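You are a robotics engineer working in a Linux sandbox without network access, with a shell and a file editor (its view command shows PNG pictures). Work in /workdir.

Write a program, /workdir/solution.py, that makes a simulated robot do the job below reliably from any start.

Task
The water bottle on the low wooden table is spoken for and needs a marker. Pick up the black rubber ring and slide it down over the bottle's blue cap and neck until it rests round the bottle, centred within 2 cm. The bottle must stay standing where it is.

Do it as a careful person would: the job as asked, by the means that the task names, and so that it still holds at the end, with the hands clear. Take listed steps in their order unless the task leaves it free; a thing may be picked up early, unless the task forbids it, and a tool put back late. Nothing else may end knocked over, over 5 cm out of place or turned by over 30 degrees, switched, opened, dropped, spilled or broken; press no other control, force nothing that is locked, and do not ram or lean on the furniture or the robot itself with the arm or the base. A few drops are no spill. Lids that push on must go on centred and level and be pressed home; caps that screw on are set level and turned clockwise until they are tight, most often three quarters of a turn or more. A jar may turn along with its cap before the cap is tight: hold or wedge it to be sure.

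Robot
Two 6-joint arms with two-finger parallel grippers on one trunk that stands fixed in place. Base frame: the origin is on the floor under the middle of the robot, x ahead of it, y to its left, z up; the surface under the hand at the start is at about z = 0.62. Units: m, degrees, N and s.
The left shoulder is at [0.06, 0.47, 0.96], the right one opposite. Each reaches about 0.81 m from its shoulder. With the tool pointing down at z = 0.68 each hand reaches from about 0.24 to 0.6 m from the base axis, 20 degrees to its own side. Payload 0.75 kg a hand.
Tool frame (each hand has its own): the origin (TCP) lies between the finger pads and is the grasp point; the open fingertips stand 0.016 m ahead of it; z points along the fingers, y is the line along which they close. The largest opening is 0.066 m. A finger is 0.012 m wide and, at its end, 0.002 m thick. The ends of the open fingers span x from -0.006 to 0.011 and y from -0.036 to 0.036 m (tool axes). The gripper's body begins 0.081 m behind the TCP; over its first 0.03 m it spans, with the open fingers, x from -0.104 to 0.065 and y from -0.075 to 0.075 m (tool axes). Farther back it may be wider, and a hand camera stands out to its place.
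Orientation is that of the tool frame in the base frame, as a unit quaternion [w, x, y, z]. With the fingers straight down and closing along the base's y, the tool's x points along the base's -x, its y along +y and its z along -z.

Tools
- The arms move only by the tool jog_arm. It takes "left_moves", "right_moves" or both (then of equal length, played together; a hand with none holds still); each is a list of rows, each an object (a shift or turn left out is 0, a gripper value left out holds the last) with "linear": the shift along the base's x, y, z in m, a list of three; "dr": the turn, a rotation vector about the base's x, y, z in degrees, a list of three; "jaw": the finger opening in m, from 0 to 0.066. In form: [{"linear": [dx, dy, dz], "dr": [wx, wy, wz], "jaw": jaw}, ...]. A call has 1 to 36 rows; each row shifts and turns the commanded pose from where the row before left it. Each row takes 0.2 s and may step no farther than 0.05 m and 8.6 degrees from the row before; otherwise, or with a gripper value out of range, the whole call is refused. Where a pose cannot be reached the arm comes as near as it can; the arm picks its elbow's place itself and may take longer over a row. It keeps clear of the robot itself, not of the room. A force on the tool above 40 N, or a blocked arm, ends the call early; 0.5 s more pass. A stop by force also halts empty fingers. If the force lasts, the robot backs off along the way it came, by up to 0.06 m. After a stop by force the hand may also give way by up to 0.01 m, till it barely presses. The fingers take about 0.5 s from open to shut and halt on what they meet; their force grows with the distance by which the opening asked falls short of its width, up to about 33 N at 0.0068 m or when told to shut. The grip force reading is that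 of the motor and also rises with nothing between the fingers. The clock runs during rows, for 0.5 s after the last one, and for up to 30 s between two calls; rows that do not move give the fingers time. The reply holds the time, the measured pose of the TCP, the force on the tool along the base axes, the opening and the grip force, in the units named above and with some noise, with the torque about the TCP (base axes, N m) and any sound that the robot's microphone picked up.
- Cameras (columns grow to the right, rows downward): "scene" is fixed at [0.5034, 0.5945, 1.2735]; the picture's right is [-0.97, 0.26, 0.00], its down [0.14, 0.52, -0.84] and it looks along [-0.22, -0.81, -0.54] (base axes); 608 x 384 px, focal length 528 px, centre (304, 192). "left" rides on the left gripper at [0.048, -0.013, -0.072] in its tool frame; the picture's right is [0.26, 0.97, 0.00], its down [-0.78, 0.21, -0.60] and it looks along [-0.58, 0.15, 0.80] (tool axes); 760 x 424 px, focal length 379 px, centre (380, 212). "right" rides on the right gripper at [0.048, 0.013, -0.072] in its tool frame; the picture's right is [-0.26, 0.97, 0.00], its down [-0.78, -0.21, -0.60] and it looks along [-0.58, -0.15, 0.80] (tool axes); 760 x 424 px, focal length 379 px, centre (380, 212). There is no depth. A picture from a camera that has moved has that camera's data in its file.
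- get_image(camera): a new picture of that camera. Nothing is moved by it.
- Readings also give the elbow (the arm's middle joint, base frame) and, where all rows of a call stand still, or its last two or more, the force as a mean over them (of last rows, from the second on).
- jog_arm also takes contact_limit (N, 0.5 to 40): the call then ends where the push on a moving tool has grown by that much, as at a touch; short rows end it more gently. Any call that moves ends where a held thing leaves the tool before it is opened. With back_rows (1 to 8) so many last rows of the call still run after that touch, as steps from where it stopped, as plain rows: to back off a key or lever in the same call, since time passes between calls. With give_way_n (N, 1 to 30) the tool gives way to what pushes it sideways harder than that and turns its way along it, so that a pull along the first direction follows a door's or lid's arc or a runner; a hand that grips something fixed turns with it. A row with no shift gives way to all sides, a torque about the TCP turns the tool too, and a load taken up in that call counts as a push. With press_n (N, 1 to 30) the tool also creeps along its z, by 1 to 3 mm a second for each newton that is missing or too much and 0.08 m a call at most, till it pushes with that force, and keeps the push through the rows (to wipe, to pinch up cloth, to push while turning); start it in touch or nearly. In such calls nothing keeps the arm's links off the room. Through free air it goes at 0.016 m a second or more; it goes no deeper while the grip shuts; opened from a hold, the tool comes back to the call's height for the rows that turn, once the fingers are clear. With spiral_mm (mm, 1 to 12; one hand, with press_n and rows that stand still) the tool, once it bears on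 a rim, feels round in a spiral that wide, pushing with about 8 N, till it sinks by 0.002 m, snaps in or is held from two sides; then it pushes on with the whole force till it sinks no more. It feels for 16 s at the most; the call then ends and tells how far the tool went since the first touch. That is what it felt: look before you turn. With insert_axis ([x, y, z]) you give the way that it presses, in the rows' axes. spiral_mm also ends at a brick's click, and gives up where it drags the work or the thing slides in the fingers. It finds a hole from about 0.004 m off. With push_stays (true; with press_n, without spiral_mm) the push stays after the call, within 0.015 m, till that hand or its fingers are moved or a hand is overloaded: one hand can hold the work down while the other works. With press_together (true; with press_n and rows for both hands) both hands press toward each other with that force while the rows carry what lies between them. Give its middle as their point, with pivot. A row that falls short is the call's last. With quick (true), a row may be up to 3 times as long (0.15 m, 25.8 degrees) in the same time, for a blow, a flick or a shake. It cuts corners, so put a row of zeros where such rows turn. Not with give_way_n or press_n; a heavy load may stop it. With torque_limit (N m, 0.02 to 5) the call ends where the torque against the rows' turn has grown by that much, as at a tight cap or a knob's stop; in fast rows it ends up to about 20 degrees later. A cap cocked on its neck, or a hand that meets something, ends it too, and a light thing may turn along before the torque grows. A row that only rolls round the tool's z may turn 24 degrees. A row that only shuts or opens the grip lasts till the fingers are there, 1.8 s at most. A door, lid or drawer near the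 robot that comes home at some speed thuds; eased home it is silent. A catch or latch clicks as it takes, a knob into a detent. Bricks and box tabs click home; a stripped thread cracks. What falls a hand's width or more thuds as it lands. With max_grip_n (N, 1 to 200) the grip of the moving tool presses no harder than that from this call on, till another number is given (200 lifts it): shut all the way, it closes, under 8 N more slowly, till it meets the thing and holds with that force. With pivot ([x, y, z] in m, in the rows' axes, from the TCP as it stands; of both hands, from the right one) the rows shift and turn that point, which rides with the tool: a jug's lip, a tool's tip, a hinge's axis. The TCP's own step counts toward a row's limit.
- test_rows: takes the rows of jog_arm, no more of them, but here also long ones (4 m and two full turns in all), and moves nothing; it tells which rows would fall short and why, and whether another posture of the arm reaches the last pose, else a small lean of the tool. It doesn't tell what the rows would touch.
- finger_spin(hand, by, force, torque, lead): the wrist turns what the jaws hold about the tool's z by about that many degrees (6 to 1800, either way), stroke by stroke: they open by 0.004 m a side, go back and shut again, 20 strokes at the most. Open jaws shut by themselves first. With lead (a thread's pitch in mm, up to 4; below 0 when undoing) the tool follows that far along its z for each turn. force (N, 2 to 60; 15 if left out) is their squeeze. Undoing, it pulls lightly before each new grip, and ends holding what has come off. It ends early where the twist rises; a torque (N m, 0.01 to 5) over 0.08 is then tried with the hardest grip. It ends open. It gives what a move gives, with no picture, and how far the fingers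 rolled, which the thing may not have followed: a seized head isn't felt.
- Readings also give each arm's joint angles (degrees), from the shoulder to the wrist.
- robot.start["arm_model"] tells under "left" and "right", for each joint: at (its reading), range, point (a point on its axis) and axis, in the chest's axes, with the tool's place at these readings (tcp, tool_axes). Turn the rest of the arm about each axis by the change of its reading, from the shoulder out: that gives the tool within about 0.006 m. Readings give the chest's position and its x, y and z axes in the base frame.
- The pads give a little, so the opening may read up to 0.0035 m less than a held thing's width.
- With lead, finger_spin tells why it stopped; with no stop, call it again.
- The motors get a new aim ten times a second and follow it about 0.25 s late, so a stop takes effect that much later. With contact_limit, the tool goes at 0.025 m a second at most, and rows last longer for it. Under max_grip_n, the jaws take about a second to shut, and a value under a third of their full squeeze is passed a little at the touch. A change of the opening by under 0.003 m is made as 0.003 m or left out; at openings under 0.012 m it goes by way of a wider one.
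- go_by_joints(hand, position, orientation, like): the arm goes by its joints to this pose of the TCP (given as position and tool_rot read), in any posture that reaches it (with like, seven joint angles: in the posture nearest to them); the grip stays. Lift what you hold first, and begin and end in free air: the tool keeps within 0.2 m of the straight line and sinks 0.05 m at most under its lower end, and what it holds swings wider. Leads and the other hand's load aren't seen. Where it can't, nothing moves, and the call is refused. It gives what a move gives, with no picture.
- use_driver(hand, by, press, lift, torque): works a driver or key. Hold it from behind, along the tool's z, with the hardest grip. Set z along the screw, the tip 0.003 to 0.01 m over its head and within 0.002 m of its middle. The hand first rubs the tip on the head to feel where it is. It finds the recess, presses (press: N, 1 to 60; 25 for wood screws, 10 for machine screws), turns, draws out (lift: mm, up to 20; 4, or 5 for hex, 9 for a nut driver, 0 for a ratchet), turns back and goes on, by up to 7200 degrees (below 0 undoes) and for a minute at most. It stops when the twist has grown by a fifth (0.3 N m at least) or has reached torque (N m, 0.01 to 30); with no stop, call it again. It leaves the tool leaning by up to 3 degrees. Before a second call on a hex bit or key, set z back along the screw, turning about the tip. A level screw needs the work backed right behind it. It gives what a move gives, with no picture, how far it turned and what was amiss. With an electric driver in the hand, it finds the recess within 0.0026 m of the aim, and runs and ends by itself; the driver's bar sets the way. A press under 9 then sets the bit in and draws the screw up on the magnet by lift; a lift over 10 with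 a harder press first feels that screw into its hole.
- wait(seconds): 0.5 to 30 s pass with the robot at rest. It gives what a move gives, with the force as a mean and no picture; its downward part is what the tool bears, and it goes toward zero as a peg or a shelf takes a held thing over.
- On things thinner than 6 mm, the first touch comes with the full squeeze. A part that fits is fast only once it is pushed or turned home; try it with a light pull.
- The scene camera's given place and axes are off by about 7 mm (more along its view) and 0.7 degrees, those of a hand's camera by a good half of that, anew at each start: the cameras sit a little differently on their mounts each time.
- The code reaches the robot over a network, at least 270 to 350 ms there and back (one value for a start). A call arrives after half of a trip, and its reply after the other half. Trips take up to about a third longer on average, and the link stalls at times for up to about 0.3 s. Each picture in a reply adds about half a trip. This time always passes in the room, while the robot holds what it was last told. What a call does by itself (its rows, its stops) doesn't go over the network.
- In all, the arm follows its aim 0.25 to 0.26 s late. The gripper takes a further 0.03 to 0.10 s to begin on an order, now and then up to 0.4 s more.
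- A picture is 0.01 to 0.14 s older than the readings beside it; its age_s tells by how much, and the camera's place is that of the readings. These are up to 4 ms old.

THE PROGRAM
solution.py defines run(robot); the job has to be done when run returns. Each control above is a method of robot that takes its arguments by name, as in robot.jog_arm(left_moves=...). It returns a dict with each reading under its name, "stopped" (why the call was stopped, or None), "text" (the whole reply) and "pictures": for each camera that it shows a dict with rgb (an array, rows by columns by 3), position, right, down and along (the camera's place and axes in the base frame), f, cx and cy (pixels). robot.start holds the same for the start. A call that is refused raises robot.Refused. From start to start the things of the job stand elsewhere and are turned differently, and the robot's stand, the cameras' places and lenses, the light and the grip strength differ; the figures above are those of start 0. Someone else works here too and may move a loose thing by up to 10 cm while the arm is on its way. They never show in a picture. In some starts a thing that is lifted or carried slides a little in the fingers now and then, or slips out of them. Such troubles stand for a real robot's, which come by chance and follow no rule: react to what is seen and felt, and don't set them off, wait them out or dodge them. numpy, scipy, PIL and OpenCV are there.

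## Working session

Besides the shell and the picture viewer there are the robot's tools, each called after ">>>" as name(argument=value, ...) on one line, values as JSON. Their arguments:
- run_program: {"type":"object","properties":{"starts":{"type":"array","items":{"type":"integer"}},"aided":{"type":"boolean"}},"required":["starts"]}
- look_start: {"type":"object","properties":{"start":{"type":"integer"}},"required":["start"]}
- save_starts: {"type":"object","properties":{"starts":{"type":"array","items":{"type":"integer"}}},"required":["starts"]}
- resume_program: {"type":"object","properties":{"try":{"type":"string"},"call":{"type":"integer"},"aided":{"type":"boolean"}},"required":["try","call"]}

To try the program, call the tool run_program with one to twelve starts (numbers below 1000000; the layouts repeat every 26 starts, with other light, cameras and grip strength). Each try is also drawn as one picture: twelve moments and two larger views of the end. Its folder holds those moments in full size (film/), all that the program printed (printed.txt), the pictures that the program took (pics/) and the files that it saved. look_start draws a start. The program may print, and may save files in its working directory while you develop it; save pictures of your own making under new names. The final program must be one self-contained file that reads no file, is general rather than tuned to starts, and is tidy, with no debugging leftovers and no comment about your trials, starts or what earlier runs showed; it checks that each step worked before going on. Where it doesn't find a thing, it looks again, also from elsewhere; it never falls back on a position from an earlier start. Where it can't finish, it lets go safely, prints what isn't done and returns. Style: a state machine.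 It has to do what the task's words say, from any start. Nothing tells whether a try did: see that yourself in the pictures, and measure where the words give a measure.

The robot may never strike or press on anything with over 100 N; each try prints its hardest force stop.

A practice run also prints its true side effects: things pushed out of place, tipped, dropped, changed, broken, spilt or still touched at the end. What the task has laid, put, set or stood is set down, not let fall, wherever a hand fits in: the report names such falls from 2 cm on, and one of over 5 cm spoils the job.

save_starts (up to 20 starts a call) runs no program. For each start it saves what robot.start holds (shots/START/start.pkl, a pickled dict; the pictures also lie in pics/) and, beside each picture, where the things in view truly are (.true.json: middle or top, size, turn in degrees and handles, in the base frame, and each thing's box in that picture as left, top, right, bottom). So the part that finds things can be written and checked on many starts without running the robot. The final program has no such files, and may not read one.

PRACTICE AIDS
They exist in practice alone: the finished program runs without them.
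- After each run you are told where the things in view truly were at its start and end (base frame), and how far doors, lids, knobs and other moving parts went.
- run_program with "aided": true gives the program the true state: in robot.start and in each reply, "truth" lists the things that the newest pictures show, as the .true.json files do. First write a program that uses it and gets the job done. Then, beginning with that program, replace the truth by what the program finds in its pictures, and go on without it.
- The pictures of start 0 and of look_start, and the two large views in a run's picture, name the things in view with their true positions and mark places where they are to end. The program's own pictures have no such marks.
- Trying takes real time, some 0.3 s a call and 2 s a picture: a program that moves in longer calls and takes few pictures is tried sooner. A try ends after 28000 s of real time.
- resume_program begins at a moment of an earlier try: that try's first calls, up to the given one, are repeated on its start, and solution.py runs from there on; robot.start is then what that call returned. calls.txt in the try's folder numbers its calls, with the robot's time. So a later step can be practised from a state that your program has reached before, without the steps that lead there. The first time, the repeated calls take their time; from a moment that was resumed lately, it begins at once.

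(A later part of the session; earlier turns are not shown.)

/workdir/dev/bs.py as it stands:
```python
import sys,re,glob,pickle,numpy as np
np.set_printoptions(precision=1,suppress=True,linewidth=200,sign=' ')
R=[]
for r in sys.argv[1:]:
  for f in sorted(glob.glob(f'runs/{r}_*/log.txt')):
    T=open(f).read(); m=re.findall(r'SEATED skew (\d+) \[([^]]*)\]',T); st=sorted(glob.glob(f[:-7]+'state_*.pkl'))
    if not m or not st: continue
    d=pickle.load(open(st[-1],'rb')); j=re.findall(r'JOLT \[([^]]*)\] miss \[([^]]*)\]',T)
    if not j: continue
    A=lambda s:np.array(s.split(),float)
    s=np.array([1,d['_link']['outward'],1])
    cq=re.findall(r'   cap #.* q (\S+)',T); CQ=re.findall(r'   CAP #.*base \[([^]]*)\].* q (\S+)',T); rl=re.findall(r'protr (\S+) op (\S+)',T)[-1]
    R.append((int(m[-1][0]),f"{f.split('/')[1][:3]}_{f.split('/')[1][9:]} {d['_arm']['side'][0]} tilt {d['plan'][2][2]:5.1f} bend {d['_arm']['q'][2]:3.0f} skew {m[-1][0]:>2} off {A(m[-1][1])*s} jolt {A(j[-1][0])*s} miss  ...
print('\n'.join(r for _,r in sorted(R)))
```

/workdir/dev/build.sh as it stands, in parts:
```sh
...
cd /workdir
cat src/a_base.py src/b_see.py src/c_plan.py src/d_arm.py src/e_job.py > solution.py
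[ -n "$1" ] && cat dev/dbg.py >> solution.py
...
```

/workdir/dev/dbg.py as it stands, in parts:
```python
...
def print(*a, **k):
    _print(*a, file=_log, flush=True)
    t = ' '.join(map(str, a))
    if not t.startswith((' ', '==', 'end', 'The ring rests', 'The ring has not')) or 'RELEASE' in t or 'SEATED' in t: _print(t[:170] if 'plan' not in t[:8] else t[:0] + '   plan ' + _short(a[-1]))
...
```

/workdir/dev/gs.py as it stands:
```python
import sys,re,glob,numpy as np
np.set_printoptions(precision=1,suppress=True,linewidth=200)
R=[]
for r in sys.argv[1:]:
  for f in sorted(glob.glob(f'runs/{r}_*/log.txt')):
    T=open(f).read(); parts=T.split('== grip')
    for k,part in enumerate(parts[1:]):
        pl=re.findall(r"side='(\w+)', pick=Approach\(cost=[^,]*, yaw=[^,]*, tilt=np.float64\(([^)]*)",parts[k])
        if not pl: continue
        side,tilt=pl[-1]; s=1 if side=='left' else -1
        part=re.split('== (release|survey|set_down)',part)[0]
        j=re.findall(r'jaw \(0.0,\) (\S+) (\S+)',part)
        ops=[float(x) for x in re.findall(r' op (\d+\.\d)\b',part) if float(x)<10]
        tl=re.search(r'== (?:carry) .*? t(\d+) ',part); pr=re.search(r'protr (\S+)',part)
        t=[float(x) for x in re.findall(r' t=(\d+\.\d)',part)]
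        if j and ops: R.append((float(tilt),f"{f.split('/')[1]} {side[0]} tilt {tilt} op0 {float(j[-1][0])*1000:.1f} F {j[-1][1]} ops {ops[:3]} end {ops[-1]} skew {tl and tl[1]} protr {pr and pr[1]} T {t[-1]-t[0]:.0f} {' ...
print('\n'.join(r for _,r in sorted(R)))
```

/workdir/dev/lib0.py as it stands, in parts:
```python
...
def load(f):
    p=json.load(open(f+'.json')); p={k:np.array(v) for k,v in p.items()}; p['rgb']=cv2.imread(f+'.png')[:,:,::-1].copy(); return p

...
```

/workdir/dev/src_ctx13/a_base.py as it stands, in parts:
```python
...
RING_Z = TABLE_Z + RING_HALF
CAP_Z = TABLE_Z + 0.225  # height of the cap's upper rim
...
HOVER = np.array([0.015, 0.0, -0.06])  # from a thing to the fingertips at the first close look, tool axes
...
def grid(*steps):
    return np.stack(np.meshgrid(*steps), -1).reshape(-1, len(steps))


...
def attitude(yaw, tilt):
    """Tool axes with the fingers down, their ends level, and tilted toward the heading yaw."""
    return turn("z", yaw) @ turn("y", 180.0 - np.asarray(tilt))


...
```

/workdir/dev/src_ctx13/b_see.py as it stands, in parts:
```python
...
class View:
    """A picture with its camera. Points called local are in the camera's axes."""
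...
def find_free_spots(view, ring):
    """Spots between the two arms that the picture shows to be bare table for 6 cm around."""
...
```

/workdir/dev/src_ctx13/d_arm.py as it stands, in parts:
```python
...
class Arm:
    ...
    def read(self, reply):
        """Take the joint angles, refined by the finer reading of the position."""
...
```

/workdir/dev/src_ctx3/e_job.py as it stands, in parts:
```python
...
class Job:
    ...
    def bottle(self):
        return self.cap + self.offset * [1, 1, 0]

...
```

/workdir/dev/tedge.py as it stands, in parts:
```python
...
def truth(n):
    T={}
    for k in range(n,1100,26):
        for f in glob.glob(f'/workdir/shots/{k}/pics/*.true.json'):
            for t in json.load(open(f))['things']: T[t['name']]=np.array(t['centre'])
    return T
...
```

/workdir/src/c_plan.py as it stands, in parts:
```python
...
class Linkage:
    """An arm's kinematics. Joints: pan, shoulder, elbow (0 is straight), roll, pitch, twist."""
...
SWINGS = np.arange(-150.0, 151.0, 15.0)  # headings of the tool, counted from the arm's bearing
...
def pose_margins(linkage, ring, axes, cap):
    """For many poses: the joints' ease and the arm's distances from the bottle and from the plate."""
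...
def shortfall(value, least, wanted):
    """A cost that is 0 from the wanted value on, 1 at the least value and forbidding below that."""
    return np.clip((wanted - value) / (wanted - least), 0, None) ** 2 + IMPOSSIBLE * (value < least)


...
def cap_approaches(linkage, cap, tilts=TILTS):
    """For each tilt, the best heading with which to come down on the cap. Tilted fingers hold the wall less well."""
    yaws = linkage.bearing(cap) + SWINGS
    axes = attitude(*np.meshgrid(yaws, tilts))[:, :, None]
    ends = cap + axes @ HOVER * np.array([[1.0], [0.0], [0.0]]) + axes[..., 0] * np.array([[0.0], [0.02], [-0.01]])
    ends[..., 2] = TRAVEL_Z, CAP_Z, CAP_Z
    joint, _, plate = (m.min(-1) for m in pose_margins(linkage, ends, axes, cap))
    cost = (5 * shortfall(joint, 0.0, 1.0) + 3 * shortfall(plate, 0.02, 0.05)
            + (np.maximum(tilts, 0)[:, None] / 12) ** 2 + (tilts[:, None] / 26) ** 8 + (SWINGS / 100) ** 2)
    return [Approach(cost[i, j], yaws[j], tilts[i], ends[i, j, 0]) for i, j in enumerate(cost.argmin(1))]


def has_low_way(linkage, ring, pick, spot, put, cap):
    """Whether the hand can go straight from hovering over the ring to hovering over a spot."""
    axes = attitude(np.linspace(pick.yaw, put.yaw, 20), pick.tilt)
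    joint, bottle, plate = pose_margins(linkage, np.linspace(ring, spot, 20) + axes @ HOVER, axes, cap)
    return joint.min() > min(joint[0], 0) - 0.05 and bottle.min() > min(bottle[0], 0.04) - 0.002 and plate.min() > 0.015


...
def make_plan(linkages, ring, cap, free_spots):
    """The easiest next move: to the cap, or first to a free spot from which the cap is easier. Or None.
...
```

```bash
cd /workdir && cat > dev/t19.py <<'EOF'
exec(open('/workdir/dev/tedge.py').read().split('def one')[0])
for n in (19,25,2,0,1):
    st=pickle.load(open(f'/workdir/shots/{n}/start.pkl','rb')); T=truth(n)
    ring=T['rubber sealing ring'].copy(); ring[2]=RING_Z; cap=T['water bottle'].copy(); cap[2]=CAP_Z
    L={s:Linkage(st,s) for s in ('left','right')}
    spots=find_free_spots(View(st['pictures']['scene']),ring); print(n,len(spots), np.array(spots)[:,:2].min(0) if spots else '', np.array(spots)[:,:2].max(0) if spots else '')
    allspots=[s for s in grid(np.arange(.27,.5,.021),np.arange(-.29,.3,.021),[RING_Z]) if np.linalg.norm((s-cap)[:2])>0.09]
    for sp in (spots,allspots):
        p=make_plan(L,ring,cap,sp); print('   ',p.side,round(p.cost,1),p.pick.tilt,p.spot)
        if p.spot is not None:
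            axes = attitude(np.linspace(p.pick.yaw, p.put.yaw, 8), p.pick.tilt)
            print(np.array(pose_margins(L[p.side], np.linspace(ring, p.spot, 8) + axes @ HOVER, axes, cap)))
            q=make_plan(L,p.spot,cap,sp); print('     then',q.side,round(q.cost,1),q.pick.tilt,q.spot)
EOF
python3 dev/t19.py
```

```text
19 75 [ 0.33  -0.138] [0.498 0.282]
    right 8.1 25.0 None
    right 8.1 25.0 None
25 119 [ 0.288 -0.285] [0.519 0.072]
    right 6.7 25.0 [ 0.33  -0.012  0.622]
[[ 0.652  0.087 -0.274 -0.374 -0.227  0.068  0.44   0.859]
 [ 0.269  0.251  0.233  0.219  0.206  0.187  0.158  0.13 ]
 [ 0.201  0.188  0.177  0.165  0.147  0.123  0.101  0.081]]
     then left 0.8 7.5 None
    right 6.2 25.0 [ 0.312 -0.017  0.622]
[[ 0.652  0.038 -0.363 -0.483 -0.336 -0.041  0.32   0.719]
 [ 0.269  0.25   0.233  0.22   0.206  0.186  0.157  0.131]
 [ 0.201  0.187  0.174  0.161  0.137  0.111  0.088  0.065]]
     then left 0.6 7.5 None
2 111 [ 0.267 -0.285] [0.519 0.282]
    left 6.0 -25.0 None
    left 6.0 -25.0 None
0 67 [ 0.267 -0.285] [0.414 0.03 ]
    left 6.0 22.5 None
    left 6.0 22.5 None
1 16 [ 0.414 -0.222] [ 0.519 -0.138]
    left 6.3 22.5 None
    left 6.3 22.5 None
```

```bash
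cd /workdir && python3 - <<'EOF'
p='src/c_plan.py'
s=open(p).read()
s=s.replace('''    cost = (5 * shortfall(joint, 0.0, 1.0) + 3 * shortfall(plate, 0.02, 0.05)
            + (np.maximum(tilts, 0)[:, None] / 12) ** 2 + (tilts[:, None] / 26) ** 8 + (SWINGS / 100) ** 2)
''','''    forward = np.maximum(tilts, 0)[:, None]  # such a tilt flattens the camera's view of the cap
    cost = (5 * shortfall(joint, 0.0, 1.0) + 3 * shortfall(plate, 0.02, 0.05)
            + (forward / 12) ** 2 + (forward / 26) ** 8 + (SWINGS / 100) ** 2)
''')
s=s.replace(" on the cap. Tilted fingers hold the wall less well."," on the cap.")
s=s.replace('''    return joint.min() > min(joint[0], 0) - 0.05 and bottle.min() > min(bottle[0], 0.04) - 0.002 and plate.min() > 0.015
''','''    return joint.min() > -0.12 and bottle.min() > min(bottle[0], bottle[-1], 0.04) - 0.002 and plate.min() > 0.015
''')
open(p,'w').write(s)
EOF
awk 'length>120' src/*.py; python3 dev/tedge.py | sed -E 's/ top \[[^]]*\]//g; s/table x //' | cut -c1-200 | sed -n '1,3p;20p;26p'; sh dev/build.sh dev && echo ok; sed -n '/def grip/,/def carry/p;/def recover/,/def give_up/p' src/e_job.py
```

```text
0 0.17..0.71 ring [0.362 0.   ] cap [0.513 0.015] | l c6.0 t-28 m 20
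1 0.34..0.78 ring [ 0.355 -0.058] cap [0.524 0.057] | l c6.3 t22 m -1
2 0.12..0.78 ring [0.339 0.007] cap [ 0.361 -0.1  ] | l c4.6 t-30 m 23
19 0.12..0.56 ring [ 0.439 -0.006] cap [0.343 0.124] | r c6.5 t-32 m 32
25 0.12..0.78 ring [ 0.569 -0.138] cap [0.301 0.151] | r c6.7 t25 m 41 spot [ 0.33  -0.012] m 21 low False dyaw 71 | l c0.8 t8 m 19
ok
    def grip(self):
        """Close the fingers on the ring's wall. If they drag on the table, take the arm's push off them."""
        arm = self.arm
        self.picks += 1
        self.checks = 0
        self.touch_gap = 0.0
        arm.set_jaw(0.0)
        if arm.opening > MOST_OPENING:
            arm.rest()
            arm.set_jaw(0.0)
        view = arm.look()
        self.held = Fit(view.local(self.lying), view.axes.T @ UP)
        self.measure_held_ring(view)
        return self.lift

    def lift(self):
        """Raise the ring in two stages. If it slides in the grip, it is laid down and taken anew."""
        for rise in (self.go_to_hover, self.go_up):
            rise()
            self.measure_held_ring(self.arm.look())
            if self.plan.spot is not None:
                return self.set_down
            if self.badly_held(min(4 + 2 * self.picks, self.MOST_SKEW)):
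                self.note("the ring has slid in the fingers")
                return self.choose_spot
        return self.carry

    def choose_spot(self):
        """Choose where to lay down a ring that cannot go on as planned."""
        self.watch_scene()
        spots, tilt = [self.ring] + self.free_spots, np.array([self.plan.pick.tilt])
        wanted = spots[0] if self.plan.spot is None else self.plan.spot
        puts = [table_approaches(self.arm.linkage, spot, self.cap, tilts=tilt)[0] for spot in spots]
        best = np.argmin([put.cost + 10 * np.linalg.norm(spot - wanted) for spot, put in zip(spots, puts)])
        self.plan = self.plan._replace(spot=spots[best], put=puts[best])
        return self.set_down

    def set_down(self):
        """Lay the ring on the table, to take it anew from there. The fingers stay just clear of the table."""
        arm, put, spot = self.arm, self.plan.put, np.append(self.plan.spot[:2], self.ring[2])
        axes = attitude(put.yaw, put.tilt)
        if self.watch_scene():
            raise Setback("the bottle has moved")
        if self.low_at is not None and has_low_way(arm.linkage, *self.low_at, spot, put, self.cap):
            arm.move(arm.linkage.grasp, spot + axes @ HOVER, axes, step=0.02)
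            self.low_at = spot, put
        else:
            self.go_up()
            self.go_down(spot, put)
        for gap in (0.025, 0.010, 0.004, 0.003):
            if arm.place(TIP)[2] > spot[2] + gap + 0.001:
                arm.step(arm.linkage.grasp, spot + gap * UP, axes)
        self.held = None
        arm.set_jaw(JAW_ASTRIDE)
        self.go_up()
        return self.survey

    def carry(self):
    def recover(self):
        """Go on with the ring if the hand still has it; else get clear and look for it anew."""
        if self.held is not None:
            self.measure_held_ring(self.arm.look())
            return self.retreat
        if self.seat is not None:
            return self.release if self.arm.jaw > 0 else self.verify
        if self.low_at is not None and self.arm.place(TIP)[2] < self.low_at[0][2] + 0.015:
            self.arm.set_jaw(JAW_ASTRIDE)
        self.go_up()
        return self.survey

    def retreat(self):
        """Rise with the ring, then try the cap again or lay the ring down."""
        self.go_up()
        self.measure_held_ring(self.arm.look())
        if self.plan.spot is not None or self.badly_held(self.MOST_SKEW) or self.setbacks > self.MOST_SETBACKS:
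            return self.choose_spot
        return self.carry

    def give_up(self):
```

>>> run_program(starts=[3015,2106,2108,2109,2111,2114,2116,2121,3006,2123,2130,2133], aided=true)

```text
start 3015: the program ran to its end; ended at 197 s after 112 calls; force stops 0; side effects: none; picture: runs/143_start3015/film.png
truly, at the start (base frame, m): rubber sealing ring middle [0.569, -0.138, 0.623], turned 132.0 degrees; water bottle middle [0.301, 0.151, 0.733], turned 45.0 degrees
truly, at the end (base frame, m): rubber sealing ring middle [0.301, 0.152, 0.849], turned 119.0 degrees; water bottle middle [0.301, 0.151, 0.733], turned 45.0 degrees; napkin middle [0.399, 0.95, 0.622], its own corners [[0.529, 0.89, 0.621], [0.527, 0.896, 0.622], [0.521, 0.891, 0.623], [0.518, 0.887, 0.624]], 26% lying open
Setback: the plan does not suit the place where the ring truly lies.
   RELEASE miss [0.11 0.15 1.78] checks 2 protr 0.5 op 0.0057 # 105
   SEATED skew 4 [0.61 0.68 1.06] q 0.55  ring[0.301, 0.152, 0.849] t3 bot[0.301, 0.151] t0

start 2106: the program ran to its end; ended at 129 s after 78 calls; force stops 0; side effects: none; picture: runs/143_start2106/film.png
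truly, at the start (base frame, m): rubber sealing ring middle [0.362, 0.0, 0.623], turned 124.0 degrees; water bottle middle [0.513, 0.015, 0.733], turned -29.0 degrees; copper washer middle [0.399, -0.187, 0.622], turned 45.0 degrees
truly, at the end (base frame, m): rubber sealing ring middle [0.512, 0.015, 0.849], turned 94.0 degrees; water bottle middle [0.513, 0.015, 0.733], turned -29.0 degrees
   RELEASE miss [0.19 0.01 2.24] checks 2 protr 0.5 op 0.0053 # 71
   SEATED skew 0 [-0.12  0.14 -1.52] q 0.85  ring[0.512, 0.015, 0.849] t2 bot[0.513, 0.015] t0

start 2108: the program ran to its end; ended at 402 s after 248 calls; force stops 0; side effects: sealring was dropped, not set down; picture: runs/143_start2108/film.png
truly, at the start (base frame, m): rubber sealing ring middle [0.339, 0.007, 0.623], turned 46.0 degrees; water bottle middle [0.361, -0.1, 0.733], turned 115.0 degrees; copper washer middle [0.52, 0.11, 0.622], turned -135.0 degrees
truly, at the end (base frame, m): rubber sealing ring middle [0.36, -0.099, 0.848], turned -100.0 degrees; water bottle middle [0.361, -0.1, 0.733], turned 115.0 degrees
   RELEASE miss [-0.09 -0.    2.54] checks 1 protr 2.1 op 0.0052 # 62
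   SEATED None  ring[0.193, -0.042, 0.623] t0 bot[0.361, -0.1] t0
Setback: the ring is not on the cap.
Setback: the left arm was stopped: stopped in row 6 (left hand): the held thing left the tool; the commanded pose is now the measured one.
Setback: the ring is not in the fingers.
   RELEASE miss [-0.06  0.51  3.05] checks 4 protr -1.3 op 0.0048 # 240
   SEATED skew 4 [0.95 0.72 1.14] q 0.82  ring[0.36, -0.099, 0.848] t172 bot[0.361, -0.1] t0

start 2109: the program ran to its end; ended at 208 s after 121 calls; force stops 0; side effects: none; picture: runs/143_start2109/film.png
truly, at the start (base frame, m): rubber sealing ring middle [0.256, -0.238, 0.623], turned -103.0 degrees; water bottle middle [0.446, 0.127, 0.733], turned 46.0 degrees; copper washer middle [0.349, -0.3, 0.622], turned 90.0 degrees
truly, at the end (base frame, m): rubber sealing ring middle [0.447, 0.127, 0.849], turned -101.0 degrees; water bottle middle [0.446, 0.127, 0.733], turned 46.0 degrees
   RELEASE miss [ 0.36 -0.2   3.11] checks 3 protr 1.5 op 0.0062 # 113
   SEATED skew 1 [-0.21  0.37 -0.86] q 0.97  ring[0.447, 0.127, 0.849] t2 bot[0.446, 0.127] t0

start 2111: the program ran to its end; ended at 221 s after 134 calls; force stops 0; side effects: none; picture: runs/143_start2111/film.png
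truly, at the start (base frame, m): rubber sealing ring middle [0.381, -0.137, 0.623], turned -128.0 degrees; water bottle middle [0.462, 0.117, 0.733], turned 171.0 degrees
truly, at the end (base frame, m): rubber sealing ring middle [0.462, 0.117, 0.849], turned 167.0 degrees; water bottle middle [0.462, 0.117, 0.733], turned 171.0 degrees; napkin middle [0.399, 0.85, 0.622], its own corners [[0.529, 0.789, 0.621], [0.527, 0.795, 0.622], [0.521, 0.791, 0.623], [0.519, 0.787, 0.624]], 26% lying open
   RELEASE miss [-0.16  0.37  2.02] checks 3 protr 1.7 op 0.0068 # 127
   SEATED skew 2 [-0.02  0.36 -0.34] q 0.88  ring[0.462, 0.117, 0.849] t2 bot[0.462, 0.117] t0

start 2114: the program ran to its end; ended at 263 s after 168 calls; force stops 0; side effects: none; picture: runs/143_start2114/film.png
truly, at the start (base frame, m): rubber sealing ring middle [0.347, -0.076, 0.623], turned -61.0 degrees; water bottle middle [0.273, 0.249, 0.733], turned -76.0 degrees
truly, at the end (base frame, m): rubber sealing ring middle [0.27, 0.25, 0.847], turned -103.0 degrees; water bottle middle [0.273, 0.249, 0.733], turned -77.0 degrees; napkin middle [0.349, 0.8, 0.622], its own corners [[0.479, 0.739, 0.621], [0.477, 0.745, 0.622], [0.471, 0.741, 0.623], [0.469, 0.737, 0.624]], 26% lying open
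   RELEASE miss [-0.27 -0.03  2.04] checks 4 protr 1.8 op 0.0062 # 161
   SEATED skew 21 [ 1.39 -2.13  2.7 ] q 0.66  ring[0.27, 0.25, 0.847] t21 bot[0.273, 0.249] t0

start 2116: the program ran to its end; ended at 222 s after 125 calls; force stops 0; side effects: none; picture: runs/143_start2116/film.png
truly, at the start (base frame, m): rubber sealing ring middle [0.446, -0.115, 0.623], turned 89.0 degrees; water bottle middle [0.498, 0.064, 0.733], turned 103.0 degrees; copper washer middle [0.51, -0.188, 0.622], turned 90.0 degrees
truly, at the end (base frame, m): rubber sealing ring middle [0.494, 0.069, 0.847], turned 86.0 degrees; water bottle middle [0.498, 0.064, 0.733], turned 103.0 degrees
   RELEASE miss [-0.01  0.03  2.56] checks 2 protr 1.4 op 0.0052 # 118
   SEATED skew 37 [4.73 2.34 3.36] q 0.71  ring[0.494, 0.069, 0.847] t38 bot[0.498, 0.064] t0

start 2121: the program ran to its end; ended at 195 s after 114 calls; force stops 0; side effects: none; picture: runs/143_start2121/film.png
truly, at the start (base frame, m): rubber sealing ring middle [0.495, -0.051, 0.623], turned 39.0 degrees; water bottle middle [0.393, 0.293, 0.733], turned -33.0 degrees; copper washer middle [0.41, -0.134, 0.622], turned 90.0 degrees
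truly, at the end (base frame, m): rubber sealing ring middle [0.392, 0.29, 0.847], turned 136.0 degrees; water bottle middle [0.393, 0.293, 0.733], turned -33.0 degrees; napkin middle [0.349, 0.85, 0.622], its own corners [[0.479, 0.79, 0.621], [0.477, 0.796, 0.622], [0.471, 0.791, 0.623], [0.468, 0.787, 0.624]], 26% lying open
   RELEASE miss [-0.28  0.    2.86] checks 1 protr 2.1 op 0.0064 # 107
   SEATED skew 20 [-0.72 -2.56  1.7 ] q 0.76  ring[0.392, 0.29, 0.847] t21 bot[0.393, 0.293] t0

start 3006: the program ran to its end; ended at 285 s after 186 calls; force stops 0; side effects: none; picture: runs/143_start3006/film.png
truly, at the start (base frame, m): rubber sealing ring middle [0.408, -0.172, 0.623], turned 77.0 degrees; water bottle middle [0.457, 0.088, 0.733], turned -121.0 degrees; copper washer middle [0.46, -0.238, 0.622], turned 90.0 degrees
truly, at the end (base frame, m): rubber sealing ring middle [0.457, 0.088, 0.849], turned 154.0 degrees; water bottle middle [0.457, 0.088, 0.733], turned -121.0 degrees; napkin middle [0.399, 0.95, 0.622], its own corners [[0.529, 0.89, 0.621], [0.527, 0.896, 0.622], [0.521, 0.891, 0.623], [0.518, 0.887, 0.624]], 26% lying open
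   RELEASE miss [-0.19 -0.14  1.99] checks 4 protr -0.5 op 0.005 # 178
   SEATED skew 0 [-0.31  0.12  0.49] q 0.70  ring[0.457, 0.088, 0.849] t1 bot[0.457, 0.088] t0

start 2123: the program ran to its end; ended at 188 s after 93 calls; force stops 0; side effects: sealring on the floor; sealring was dropped, not set down; picture: runs/143_start2123/film.png
truly, at the start (base frame, m): rubber sealing ring middle [0.402, -0.145, 0.623], turned 146.0 degrees; water bottle middle [0.505, 0.045, 0.733], turned 61.0 degrees; copper washer middle [0.504, -0.25, 0.622], turned 90.0 degrees
truly, at the end (base frame, m): water bottle middle [0.505, 0.045, 0.733], turned 61.0 degrees; napkin middle [0.399, 0.85, 0.622], its own corners [[0.529, 0.789, 0.621], [0.527, 0.795, 0.622], [0.521, 0.791, 0.623], [0.519, 0.787, 0.624]], 26% lying open
Setback: the left arm was stopped: stopped in row 14 (left hand): the held thing left the tool; the commanded pose is now the measured one.
Setback: the ring is not in the fingers.
The ring is nowhere to be seen on the table.
Not done: the ring is not on the bottle.

start 2130: the program ran to its end; ended at 287 s after 172 calls; force stops 0; side effects: none; picture: runs/143_start2130/film.png
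truly, at the start (base frame, m): rubber sealing ring middle [0.36, -0.075, 0.623], turned -37.0 degrees; water bottle middle [0.411, 0.364, 0.733], turned -16.0 degrees
truly, at the end (base frame, m): rubber sealing ring middle [0.411, 0.364, 0.849], turned 1.0 degrees; water bottle middle [0.411, 0.364, 0.733], turned -16.0 degrees; napkin middle [0.399, 0.9, 0.622], its own corners [[0.529, 0.84, 0.621], [0.527, 0.846, 0.622], [0.521, 0.841, 0.623], [0.518, 0.837, 0.624]], 26% lying open
Setback: the plan does not suit the place where the ring truly lies.
   RELEASE miss [-0.22  0.12  3.62] checks 3 protr 3.0 op 0.0065 # 165
   SEATED skew 0 [-0.16 -0.39  0.02] q 0.89  ring[0.411, 0.364, 0.849] t1 bot[0.411, 0.364] t0

start 2133: the program ran to its end; ended at 152 s after 99 calls; force stops 0; side effects: none; picture: runs/143_start2133/film.png
truly, at the start (base frame, m): rubber sealing ring middle [0.355, -0.058, 0.623], turned 73.0 degrees; water bottle middle [0.524, 0.057, 0.733], turned 72.0 degrees
truly, at the end (base frame, m): rubber sealing ring middle [0.522, 0.059, 0.848], turned 87.0 degrees; water bottle middle [0.524, 0.057, 0.733], turned 72.0 degrees; napkin middle [0.549, 0.8, 0.622], its own corners [[0.679, 0.739, 0.621], [0.677, 0.745, 0.622], [0.671, 0.741, 0.623], [0.669, 0.737, 0.624]], 26% lying open
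   RELEASE miss [-0.08  0.41  2.72] checks 3 protr 0.2 op 0.0048 # 92
   SEATED skew 16 [0.97 1.04 2.17] q 0.65  ring[0.522, 0.059, 0.848] t20 bot[0.524, 0.057] t0
```

```bash
cd /workdir && python3 dev/gs.py 143; python3 dev/bs.py 143; F='s/\[ */[/g; s/  */ /g; s/ bot\[.*//; s/load \[[^]]*\]//'; awk '/== grip/{n++} n==2' runs/143_start2123/log.txt | grep -v "^      sag" | sed -e "$F" | cut -c1-170 | head -16; grep " plan " runs/143_start2123/log.txt | sed 's/np.float64//g' | cut -c1-400
```

```text
143_start2108 l tilt -37.5 op0 5.2 F 8.2 ops [4.8, 4.4] end 4.4 skew 9 protr None T 17 LOST
143_start2106 r tilt -32.5 op0 5.3 F 6.8 ops [5.3, 5.3, 5.3] end 5.3 skew 2 protr 0.5 T 70 
143_start2108 r tilt -32.5 op0 5.2 F 7.0 ops [5.2, 5.2, 4.8] end 4.8 skew 177 protr -1.3 T 124 
143_start2108 l tilt -30.0 op0 5.6 F 5.8 ops [5.6, 5.6, 5.2] end 5.2 skew 1 protr 2.1 T 56 
143_start2109 l tilt -2.5 op0 6.4 F 13.3 ops [6.4, 6.4, 6.4] end 6.2 skew 0 protr 1.5 T 68 
143_start2114 l tilt 0.0 op0 6.2 F 19.4 ops [6.2, 6.2, 6.2] end 6.2 skew 0 protr 1.8 T 140 
143_start2121 l tilt 0.0 op0 6.4 F 5.3 ops [6.4, 6.4, 6.4] end 6.4 skew 5 protr 2.1 T 46 
143_start2123 r tilt 0.0 op0 6.2 F 16.8 ops [6.2] end 6.2 skew None protr None T 4 
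143_start2111 l tilt 2.5 op0 6.5 F 4.8 ops [6.5, 6.5, 6.5] end 6.8 skew 1 protr 1.7 T 87 
143_start2130 l tilt 2.5 op0 6.8 F 6.9 ops [6.8, 6.8, 6.5] end 6.5 skew 1 protr 3.0 T 119 
143_start3006 r tilt 2.5 op0 6.1 F 27.1 ops [6.1] end 6.1 skew None protr None T 4 
143_start2114 r tilt 5.0 op0 6.0 F 16.3 ops [6.2] end 6.2 skew None protr None T 4 
143_start3006 l tilt 5.0 op0 6.1 F 17.3 ops [6.1, 6.1, 5.4] end 5.0 skew 1 protr -0.5 T 164 
143_start2130 r tilt 7.5 op0 6.5 F 5.6 ops [6.5] end 6.5 skew None protr None T 4 
143_start2111 r tilt 12.5 op0 6.2 F 8.2 ops [6.0] end 6.0 skew None protr None T 4 
143_start2116 l tilt 12.5 op0 6.4 F 6.3 ops [6.4, 6.4, 6.4] end 5.2 skew 3 protr 1.4 T 74 
143_start3015 l tilt 15.0 op0 6.1 F 14.8 ops [6.3, 6.3, 5.9] end 5.7 skew 4 protr 0.5 T 49 
143_start2116 r tilt 17.5 op0 6.4 F 5.9 ops [6.4] end 6.4 skew None protr None T 4 
143_start2123 l tilt 17.5 op0 6.2 F 3.9 ops [4.6] end 4.6 skew None protr None T 12 LOST
143_start2133 l tilt 20.0 op0 5.1 F 6.6 ops [5.1, 5.1, 4.8] end 4.8 skew 1 protr 0.2 T 97 
143_start2109 r tilt 22.5 op0 5.5 F 5.7 ops [5.5] end 5.5 skew None protr None T 4 
143_start2121 r tilt 25.0 op0 6.0 F 5.8 ops [6.0] end 6.0 skew None protr None T 4 
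143_start3015 r tilt 27.5 op0 5.1 F 7.5 ops [5.1] end 5.1 skew None protr None T 4 
143_2106 r tilt -32.5 bend  54 skew  0 off [-0.1 -0.1 -1.5] jolt [ 0. -0.  0.] miss [ 0.1 -0.2 -2.2] capq 0.00 0.28 d12 [-0.2  0.3  0.7] ('0.5', '0.0053')
143_2130 l tilt   2.5 bend 102 skew  0 off [-0.2 -0.4  0. ] jolt [-0.  0.  0.] miss [ 0.2  0.1 -3.6] capq 0.00 0.53 d12 [ 0.1 -0.4  0.1] ('3.0', '0.0065')
143_3006 l tilt   5.0 bend  82 skew  0 off [-0.3  0.1  0.5] jolt [-0.1 -0.1 -0.1] miss [ 0.1 -0.2 -2. ] capq 0.31 0.53 d12 [ 0.1 -0.1 -0.3] ('-0.5', '0.005')
143_2109 l tilt  -2.5 bend  47 skew  1 off [-0.2  0.4 -0.9] jolt [ 0.  0.  0.] miss [-0.4  0.1 -3.1] capq 0.00 0.55 d12 [ 0.   0.  -0.1] ('1.5', '0.0062')
143_2111 l tilt   2.5 bend  54 skew  2 off [-0.   0.4 -0.3] jolt [ 0.4 -0.2 -0.1] miss [ 0.4  0.2 -2. ] capq 0.00 0.47 d12 [ 0.3 -0.1  0.3] ('1.7', '0.0068')
143_2108 l tilt -30.0 bend  50 skew  4 off [ 0.9  0.7  1.1] jolt [-0.2 -0.   0.1] miss [ 0.3  0.4 -3. ] capq 0.00 0.35 d12 [-0.2 -0.6 -0.1] ('-1.3', '0.0048')
143_3015 l tilt  15.0 bend 111 skew  4 off [ 0.6  0.7  1.1] jolt [ 0.1 -0.3 -0. ] miss [ 0.1  0.2 -1.8] capq 0.22 0.49 d12 [-0.1  0.1  0.2] ('0.5', '0.0057')
143_2133 l tilt  20.0 bend  50 skew 16 off [ 1.   1.   2.2] jolt [-0.1  0.2  0. ] miss [ 0.2  0.3 -2.7] capq 0.30 0.56 d12 [ 0.   0.4 -0.3] ('0.2', '0.0048')
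143_2121 l tilt   0.0 bend  97 skew 20 off [-0.7 -2.6  1.7] jolt [-0.8 -0.2  0.3] miss [ 0.2 -0.1 -2.9] capq 0.00 0.44 d12 [ 0.6 -0.2 -0.4] ('2.1', '0.0064')
143_2114 l tilt   0.0 bend 114 skew 21 off [ 1.4 -2.1  2.7] jolt [-0.   0.  -0.1] miss [ 0.2 -0.2 -2. ] capq 0.00 0.55 d12 [-0.1 -0.5  0. ] ('1.8', '0.0062')
143_2116 l tilt  12.5 bend  73 skew 37 off [ 4.7  2.3  3.4] jolt [-0.  -0.  -0.1] miss [ 0.   0.  -2.6] capq 0.33 0.51 d12 [-0.4  0.1  0.6] ('1.4', '0.0052')
== grip #56 t=102.8 ring[0.307, -0.026, 0.623] t0
 jaw (0.0,) 0.0062 3.9 ring[0.307, -0.029, 0.623] t0
 ring #58 [-9.88 -16.75 99.76] base [322.78 -30.08 630.85] n [-0.78 -0.92] q 0.74 ring[0.307, -0.029, 0.623] t0
== lift #58 t=106.9 ring[0.307, -0.029, 0.623] t0
 mv #59 l n8 to [340.74 8.94 677.08] err [1.81 1.94 -3.36] dq [0.25 0.44 -0.19 0.1 -0.04 0.12]  F [11.1, -15.4, -11.5] e2.03 op 4.6
 ring #60 [-9.67 -19.06 100.14] base [329.72 11.17 674.6 ] n [-1.42 -1.26] q 0.98 ring[0.315, 0.013, 0.667] t1
Setback: the left arm was stopped: stopped in row 14 (left hand): the held thing left the tool; the commanded pose is now the measured one.
== recover #62 t=115.2 ring[0.133, 0.22, 0.053] t45
Setback: the ring is not in the fingers.
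== recover #63 t=115.2 ring[0.124, 0.323, 0.018] t86
== survey #63 t=115.2 ring[0.124, 0.323, 0.018] t86
 mv #66 l n38 to [330.07 835.97 970.04] err [0.42 -4.01 0. ] dq [-0.72 -0.07 0.05 0.93 0.74 -0.17]  F [-9.8, -16.5, -4.8] e1.81 op 0.0
== choose #67 t=125.7 ring[0.108, 0.362, 0.003] t0
== search #67 t=125.7 ring[0.108, 0.362, 0.003] t0
 jaw (0.066,) 0.0658 0.1 ring[0.108, 0.362, 0.003] t0
 mv #69 l n32 to [275.48 25.77 1049.2 ] err [5.54 -4.18 -0.8 ] dq [0.45 1.36 -1.88 -0.27 0.46 -0.08]  F [-9.2, 19.6, -9.9] e1.18 op 65.8
   plan [ 405.  -153.   622.5] [510.74  39.01 845.  ] Plan(cost=(8.80349332438333), side='right', pick=Approach(cost=(0.0), yaw=(42.578057118155996), tilt=(0.0), top=array([ 0.39, -0.16,  0.9 ])), spot=array([ 0.31, -0.03,  0.62]), put=Approach(cost=(0.0), yaw=(60.32576697737915), tilt=(0.0), top=array([ 0.3 , -0.05,  0.9 ])))
   plan [303.95 -21.98 621.49] [507.22  48.51 845.  ] Plan(cost=(3.253584028628306), side='left', pick=Approach(cost=(0.5880002685032276), yaw=(-93.62537598214716), tilt=(17.5), top=array([0.31, 0.01, 0.9 ])), spot=None, put=Approach(cost=(2.6655837601250782), yaw=(-28.303442530932656), tilt=(17.5), top=array([0.48, 0.06, 0.9 ])))
```

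```bash
cd /workdir && F='s/\[ */[/g; s/  */ /g; s/load \[[^]]*\]//'; for s in 2108 2116; do echo "#### $s"; sed -n '/== carry/,/SEATED/p' runs/143_start$s/log.txt | awk '{print} /SEATED/{exit}' | grep -v "^      sag" | sed -e "$F" | grep -v "^ mv" | cut -c1-170 | head -40; done; ls runs/143_start2108/pics | grep png | head -32 | tr '\n' ' '; echo; ls runs/143_start2116/pics | grep png | tail -8 | tr '\n' ' '; echo;  ls runs/143_start2123/pics | grep png | tr '\n' ' '
```

```text
#### 2108
== carry #28 t=46.2 ring[0.345, 0.024, 0.908] t1 bot[0.361, -0.1] t0
 ring #31 [-11.85 -19.55 98.62] base [355.01 -64.92 895.91] n [0.74 -0.85] q 0.94 ring[0.36, -0.056, 0.9] t2 bot[0.361, -0.1] t0
 CAP #31 [-12.79 -72.61 148.3 ] base [356.63 -110.28 839.13] n [-0.74 0.79] q 0.39 ring[0.36, -0.056, 0.9] t2 bot[0.361, -0.1] t0
== orient #31 t=49.9 ring[0.36, -0.056, 0.9] t2 bot[0.361, -0.1] t0
 ring #33 [-11.82 -19.6 98.62] base [375.56 -80.94 872.6 ] n [0.44 -0.41] q 1.05 ring[0.381, -0.071, 0.877] t1 bot[0.361, -0.1] t0
 CAP #33 [9.55 -49.09 131.3 ] base [354.81 -109.8 838.98] n [0.24 0. ] q 0.42 ring[0.381, -0.071, 0.877] t1 bot[0.361, -0.1] t0
 ring #36 [-11.86 -19.65 98.64] base [335.82 -82.23 874.77] n [0.33 -0.16] q 0.97 ring[0.342, -0.073, 0.879] t1 bot[0.361, -0.1] t0
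 CAP #36 [-29.8 -54.87 128.11] base [355.18 -110.32 839.18] n [-0.78 -0.01] q 0.38 ring[0.342, -0.073, 0.879] t1 bot[0.361, -0.1] t0
 HEADING [-39.8 -1.4 1.9 -0.47 -0.54 -0.2 ] [-2.34 0.39 0.77]
== lower #36 t=57.5 ring[0.342, -0.073, 0.879] t1 bot[0.361, -0.1] t0
 ring #39 [-11.86 -19.66 98.59] base [353.25 -87.08 864.43] n [0.47 -0.36] q 0.99 ring[0.359, -0.078, 0.869] t2 bot[0.361, -0.1] t0
 CAP #39 [-12.01 -45.51 120.48] base [354.99 -109.94 839.49] n [0.28 -1.01] q 0.52 ring[0.359, -0.078, 0.869] t2 bot[0.361, -0.1] t0
 ring #41 [-11.83 -19.66 98.51] base [354.31 -95.02 857.4 ] n [0.07 0.04] q 0.88 ring[0.36, -0.085, 0.861] t2 bot[0.361, -0.1] t0
 CAP #41 [-11.66 -36.99 113.87] base [355.21 -110.46 840.16] n [0. 0.] q 0.28 ring[0.36, -0.085, 0.861] t2 bot[0.361, -0.1] t0
== centre #41 t=64.0 ring[0.36, -0.085, 0.861] t2 bot[0.361, -0.1] t0
== check #60 t=90.1 ring[0.361, -0.101, 0.85] t2 bot[0.361, -0.1] t0
 ring #62 [-11.85 -19.71 98.5 ] base [355.12 -110.46 846.01] n [-0.91 1.29] q 0.81 ring[0.361, -0.101, 0.85] t2 bot[0.361, -0.1] t0
 cap #62 [-12.49 -20.35 104.28] base [355.21 -110.46 840.16] n [0. 0.] q 0.00 ring[0.361, -0.101, 0.85] t2 bot[0.361, -0.1] t0
 RELEASE miss [-0.09 -0. 2.54] checks 1 protr 2.1 op 0.0052 # 62
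== release #62 t=91.4 ring[0.361, -0.101, 0.85] t2 bot[0.361, -0.1] t0
 jaw (0.016,) 0.0163 0.0 ring[0.364, -0.102, 0.85] t2 bot[0.363, -0.101] t1
 JOLT [0.82 1.28 -0.51] miss [0. 0.09 -2.54]
== verify #63 t=93.9 ring[0.364, -0.102, 0.85] t2 bot[0.363, -0.101] t1
 jaw (0.066,) 0.0659 0.1 ring[0.193, -0.042, 0.623] t0 bot[0.361, -0.1] t0
 SEATED None ring[0.193, -0.042, 0.623] t0 bot[0.361, -0.1] t0
#### 2116
== carry #70 t=140.6 ring[0.315, 0.024, 0.901] t3 bot[0.498, 0.064] t0
 ring #73 [-11.39 -16.84 98.13] base [474.23 61.52 898.16] n [5.78 -4.44] q 0.96 ring[0.474, 0.064, 0.898] t8 bot[0.498, 0.064] t0
 CAP #73 [-3.03 -40.23 150.06] base [498.75 61.32 846.08] n [-0.65 -0.06] q 0.49 ring[0.474, 0.064, 0.898] t8 bot[0.498, 0.064] t0
== orient #73 t=144.7 ring[0.474, 0.064, 0.898] t8 bot[0.498, 0.064] t0
 ring #75 [-11.43 -16.87 98.21] base [477.26 48.43 881.42] n [0.1 0.2] q 0.96 ring[0.479, 0.052, 0.881] t1 bot[0.498, 0.064] t0
 CAP #75 [8.22 -34.91 130.32] base [497.45 59.71 846.68] n [-0.07 -0.53] q 0.53 ring[0.479, 0.052, 0.881] t1 bot[0.498, 0.064] t0
 ring #77 [-11.32 -20.4 98.24] base [494.42 82.81 879.58] n [1.83 -7.57] q 0.30 ring[0.494, 0.088, 0.878] t15 bot[0.498, 0.064] t0
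 ring #77 [-10.47 -21.23 97.53] base [493.61 83.87 879.2 ] n [4.69 -14.71] q 0.91 ring[0.494, 0.088, 0.878] t15 bot[0.498, 0.064] t0
 ring #77 [-10.49 -21.27 97.58] base [493.62 83.83 879.14] n [4.71 -14.62] q 0.92 ring[0.494, 0.088, 0.878] t15 bot[0.498, 0.064] t0
 ring #77 [-10.47 -21.23 97.51] base [493.59 83.87 879.22] n [4.72 -14.67] q 0.91 ring[0.494, 0.088, 0.878] t15 bot[0.498, 0.064] t0
 ring #77 [-9.6 -24.14 99.19] base [493.49 84.43 875.79] n [-42.93 36.03] q 0.69 ring[0.494, 0.088, 0.878] t15 bot[0.498, 0.064] t0
 ring #77 [-10.84 -18.58 125.95] base [517.32 75.73 865.55] n [31.18 -21.93] q 0.09 ring[0.494, 0.088, 0.878] t15 bot[0.498, 0.064] t0
 CAP #77 [-29.25 -45.64 124.2 ] base [495.98 60.09 846.2 ] n [-0.09 -0.44] q 0.60 ring[0.494, 0.088, 0.878] t15 bot[0.498, 0.064] t0
 HEADING [18.22 34.09 1.2 -1.5 0.45 -0.19] [-3.84 0.69 2.23]
== lower #77 t=150.3 ring[0.494, 0.088, 0.878] t15 bot[0.498, 0.064] t0
 ring #79 [-10.47 -21.24 97.51] base [478.72 73.17 873.56] n [0.35 -0.51] q 0.94 ring[0.482, 0.079, 0.874] t1 bot[0.498, 0.064] t0
 CAP #79 [-11.29 -39.54 127.44] base [494.38 58.34 845.87] n [0. -0.34] q 0.52 ring[0.482, 0.079, 0.874] t1 bot[0.498, 0.064] t0
 ring #82 [-10.46 -21.24 97.47] base [486.6 66.4 863.16] n [-0.13 0.16] q 0.94 ring[0.49, 0.072, 0.863] t0 bot[0.498, 0.064] t0
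 CAP #82 [-10.36 -33.34 113.32] base [493.96 58.42 846.43] n [0. 0.] q 0.51 ring[0.49, 0.072, 0.863] t0 bot[0.498, 0.064] t0
== centre #82 t=157.5 ring[0.49, 0.072, 0.863] t0 bot[0.498, 0.064] t0
== check #94 t=174.3 ring[0.498, 0.064, 0.852] t1 bot[0.498, 0.064] t0
 ring #96 [-10.46 -21.26 97.47] base [494.12 58.22 852.29] n [0.26 -0.11] q 0.85 ring[0.498, 0.064, 0.852] t1 bot[0.498, 0.064] t0
 cap #96 [-8. -26.24 99.52] base [493.98 58.82 846.4 ] n [0. -0.] q 0.36 ring[0.498, 0.064, 0.852] t1 bot[0.498, 0.064] t0
== centre #96 t=175.6 ring[0.498, 0.064, 0.852] t1 bot[0.498, 0.064] t0
== check #116 t=202.8 ring[0.497, 0.064, 0.853] t0 bot[0.498, 0.064] t0
 ring #118 [-10.5 -21.18 97.45] base [493.81 58.78 852.29] n [0.34 0.21] q 0.83 ring[0.497, 0.065, 0.852] t0 bot[0.498, 0.064] t0
 cap #118 [-8.57 -26.2 99.86] base [493.82 58.76 846.4 ] n [0. -0.] q 0.33 ring[0.497, 0.065, 0.852] t0 bot[0.498, 0.064] t0
 RELEASE miss [-0.01 0.03 2.56] checks 2 protr 1.4 op 0.0052 # 118
== release #118 t=204.0 ring[0.497, 0.065, 0.852] t0 bot[0.498, 0.064] t0
 jaw (0.016,) 0.016 0.1 ring[0.494, 0.069, 0.847] t38 bot[0.498, 0.064] t0
 JOLT [-0. -0. -0.1] miss [0.02 0.02 -2.56]
== verify #119 t=206.7 ring[0.494, 0.069, 0.847] t38 bot[0.498, 0.064] t0
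 jaw (0.066,) 0.066 0.0 ring[0.494, 0.069, 0.847] t38 bot[0.498, 0.064] t0
 SEATED skew 37 [4.73 2.34 3.36] q 0.71 ring[0.494, 0.069, 0.847] t38 bot[0.498, 0.064] t0
000_left.png 000_right.png 000_scene.png 001_scene.png 007_scene.png 009_scene.png 011_scene.png 012_left.png 016_left.png 018_left.png 020_left.png 023_left.png 025_left.png 028_left.png 030_left.png 031_scene.png 033_left.png 034_scene.png 036_left.png 039_left.png 042_left.png 046_left.png 048_left.png 074_left.png 079_left.png 082_scene.png 086_scene.png 090_left.png 093_left.png 097_left.png 101_scene.png 103_scene.png 
090_left.png 093_left.png 095_left.png 098_left.png 114_left.png 139_left.png 144_left.png 148_scene.png 
000_left.png 000_right.png 000_scene.png 001_scene.png 007_scene.png 009_scene.png 011_scene.png 012_right.png 016_right.png 018_right.png 020_right.png 023_right.png 025_right.png 027_right.png 030_right.png 032_right.png 033_scene.png 041_scene.png 045_scene.png 052_scene.png 054_scene.png 056_scene.png 057_left.png 061_left.png 063_left.png 065_left.png 068_left.png 070_left.png 073_left.png 074_scene.png 076_left.png 077_scene.png 081_scene.png 085_left.png 088_left.png 092_left.png 096_left.png 101_right.png 104_right.png 108_right.png 111_right.png 
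```

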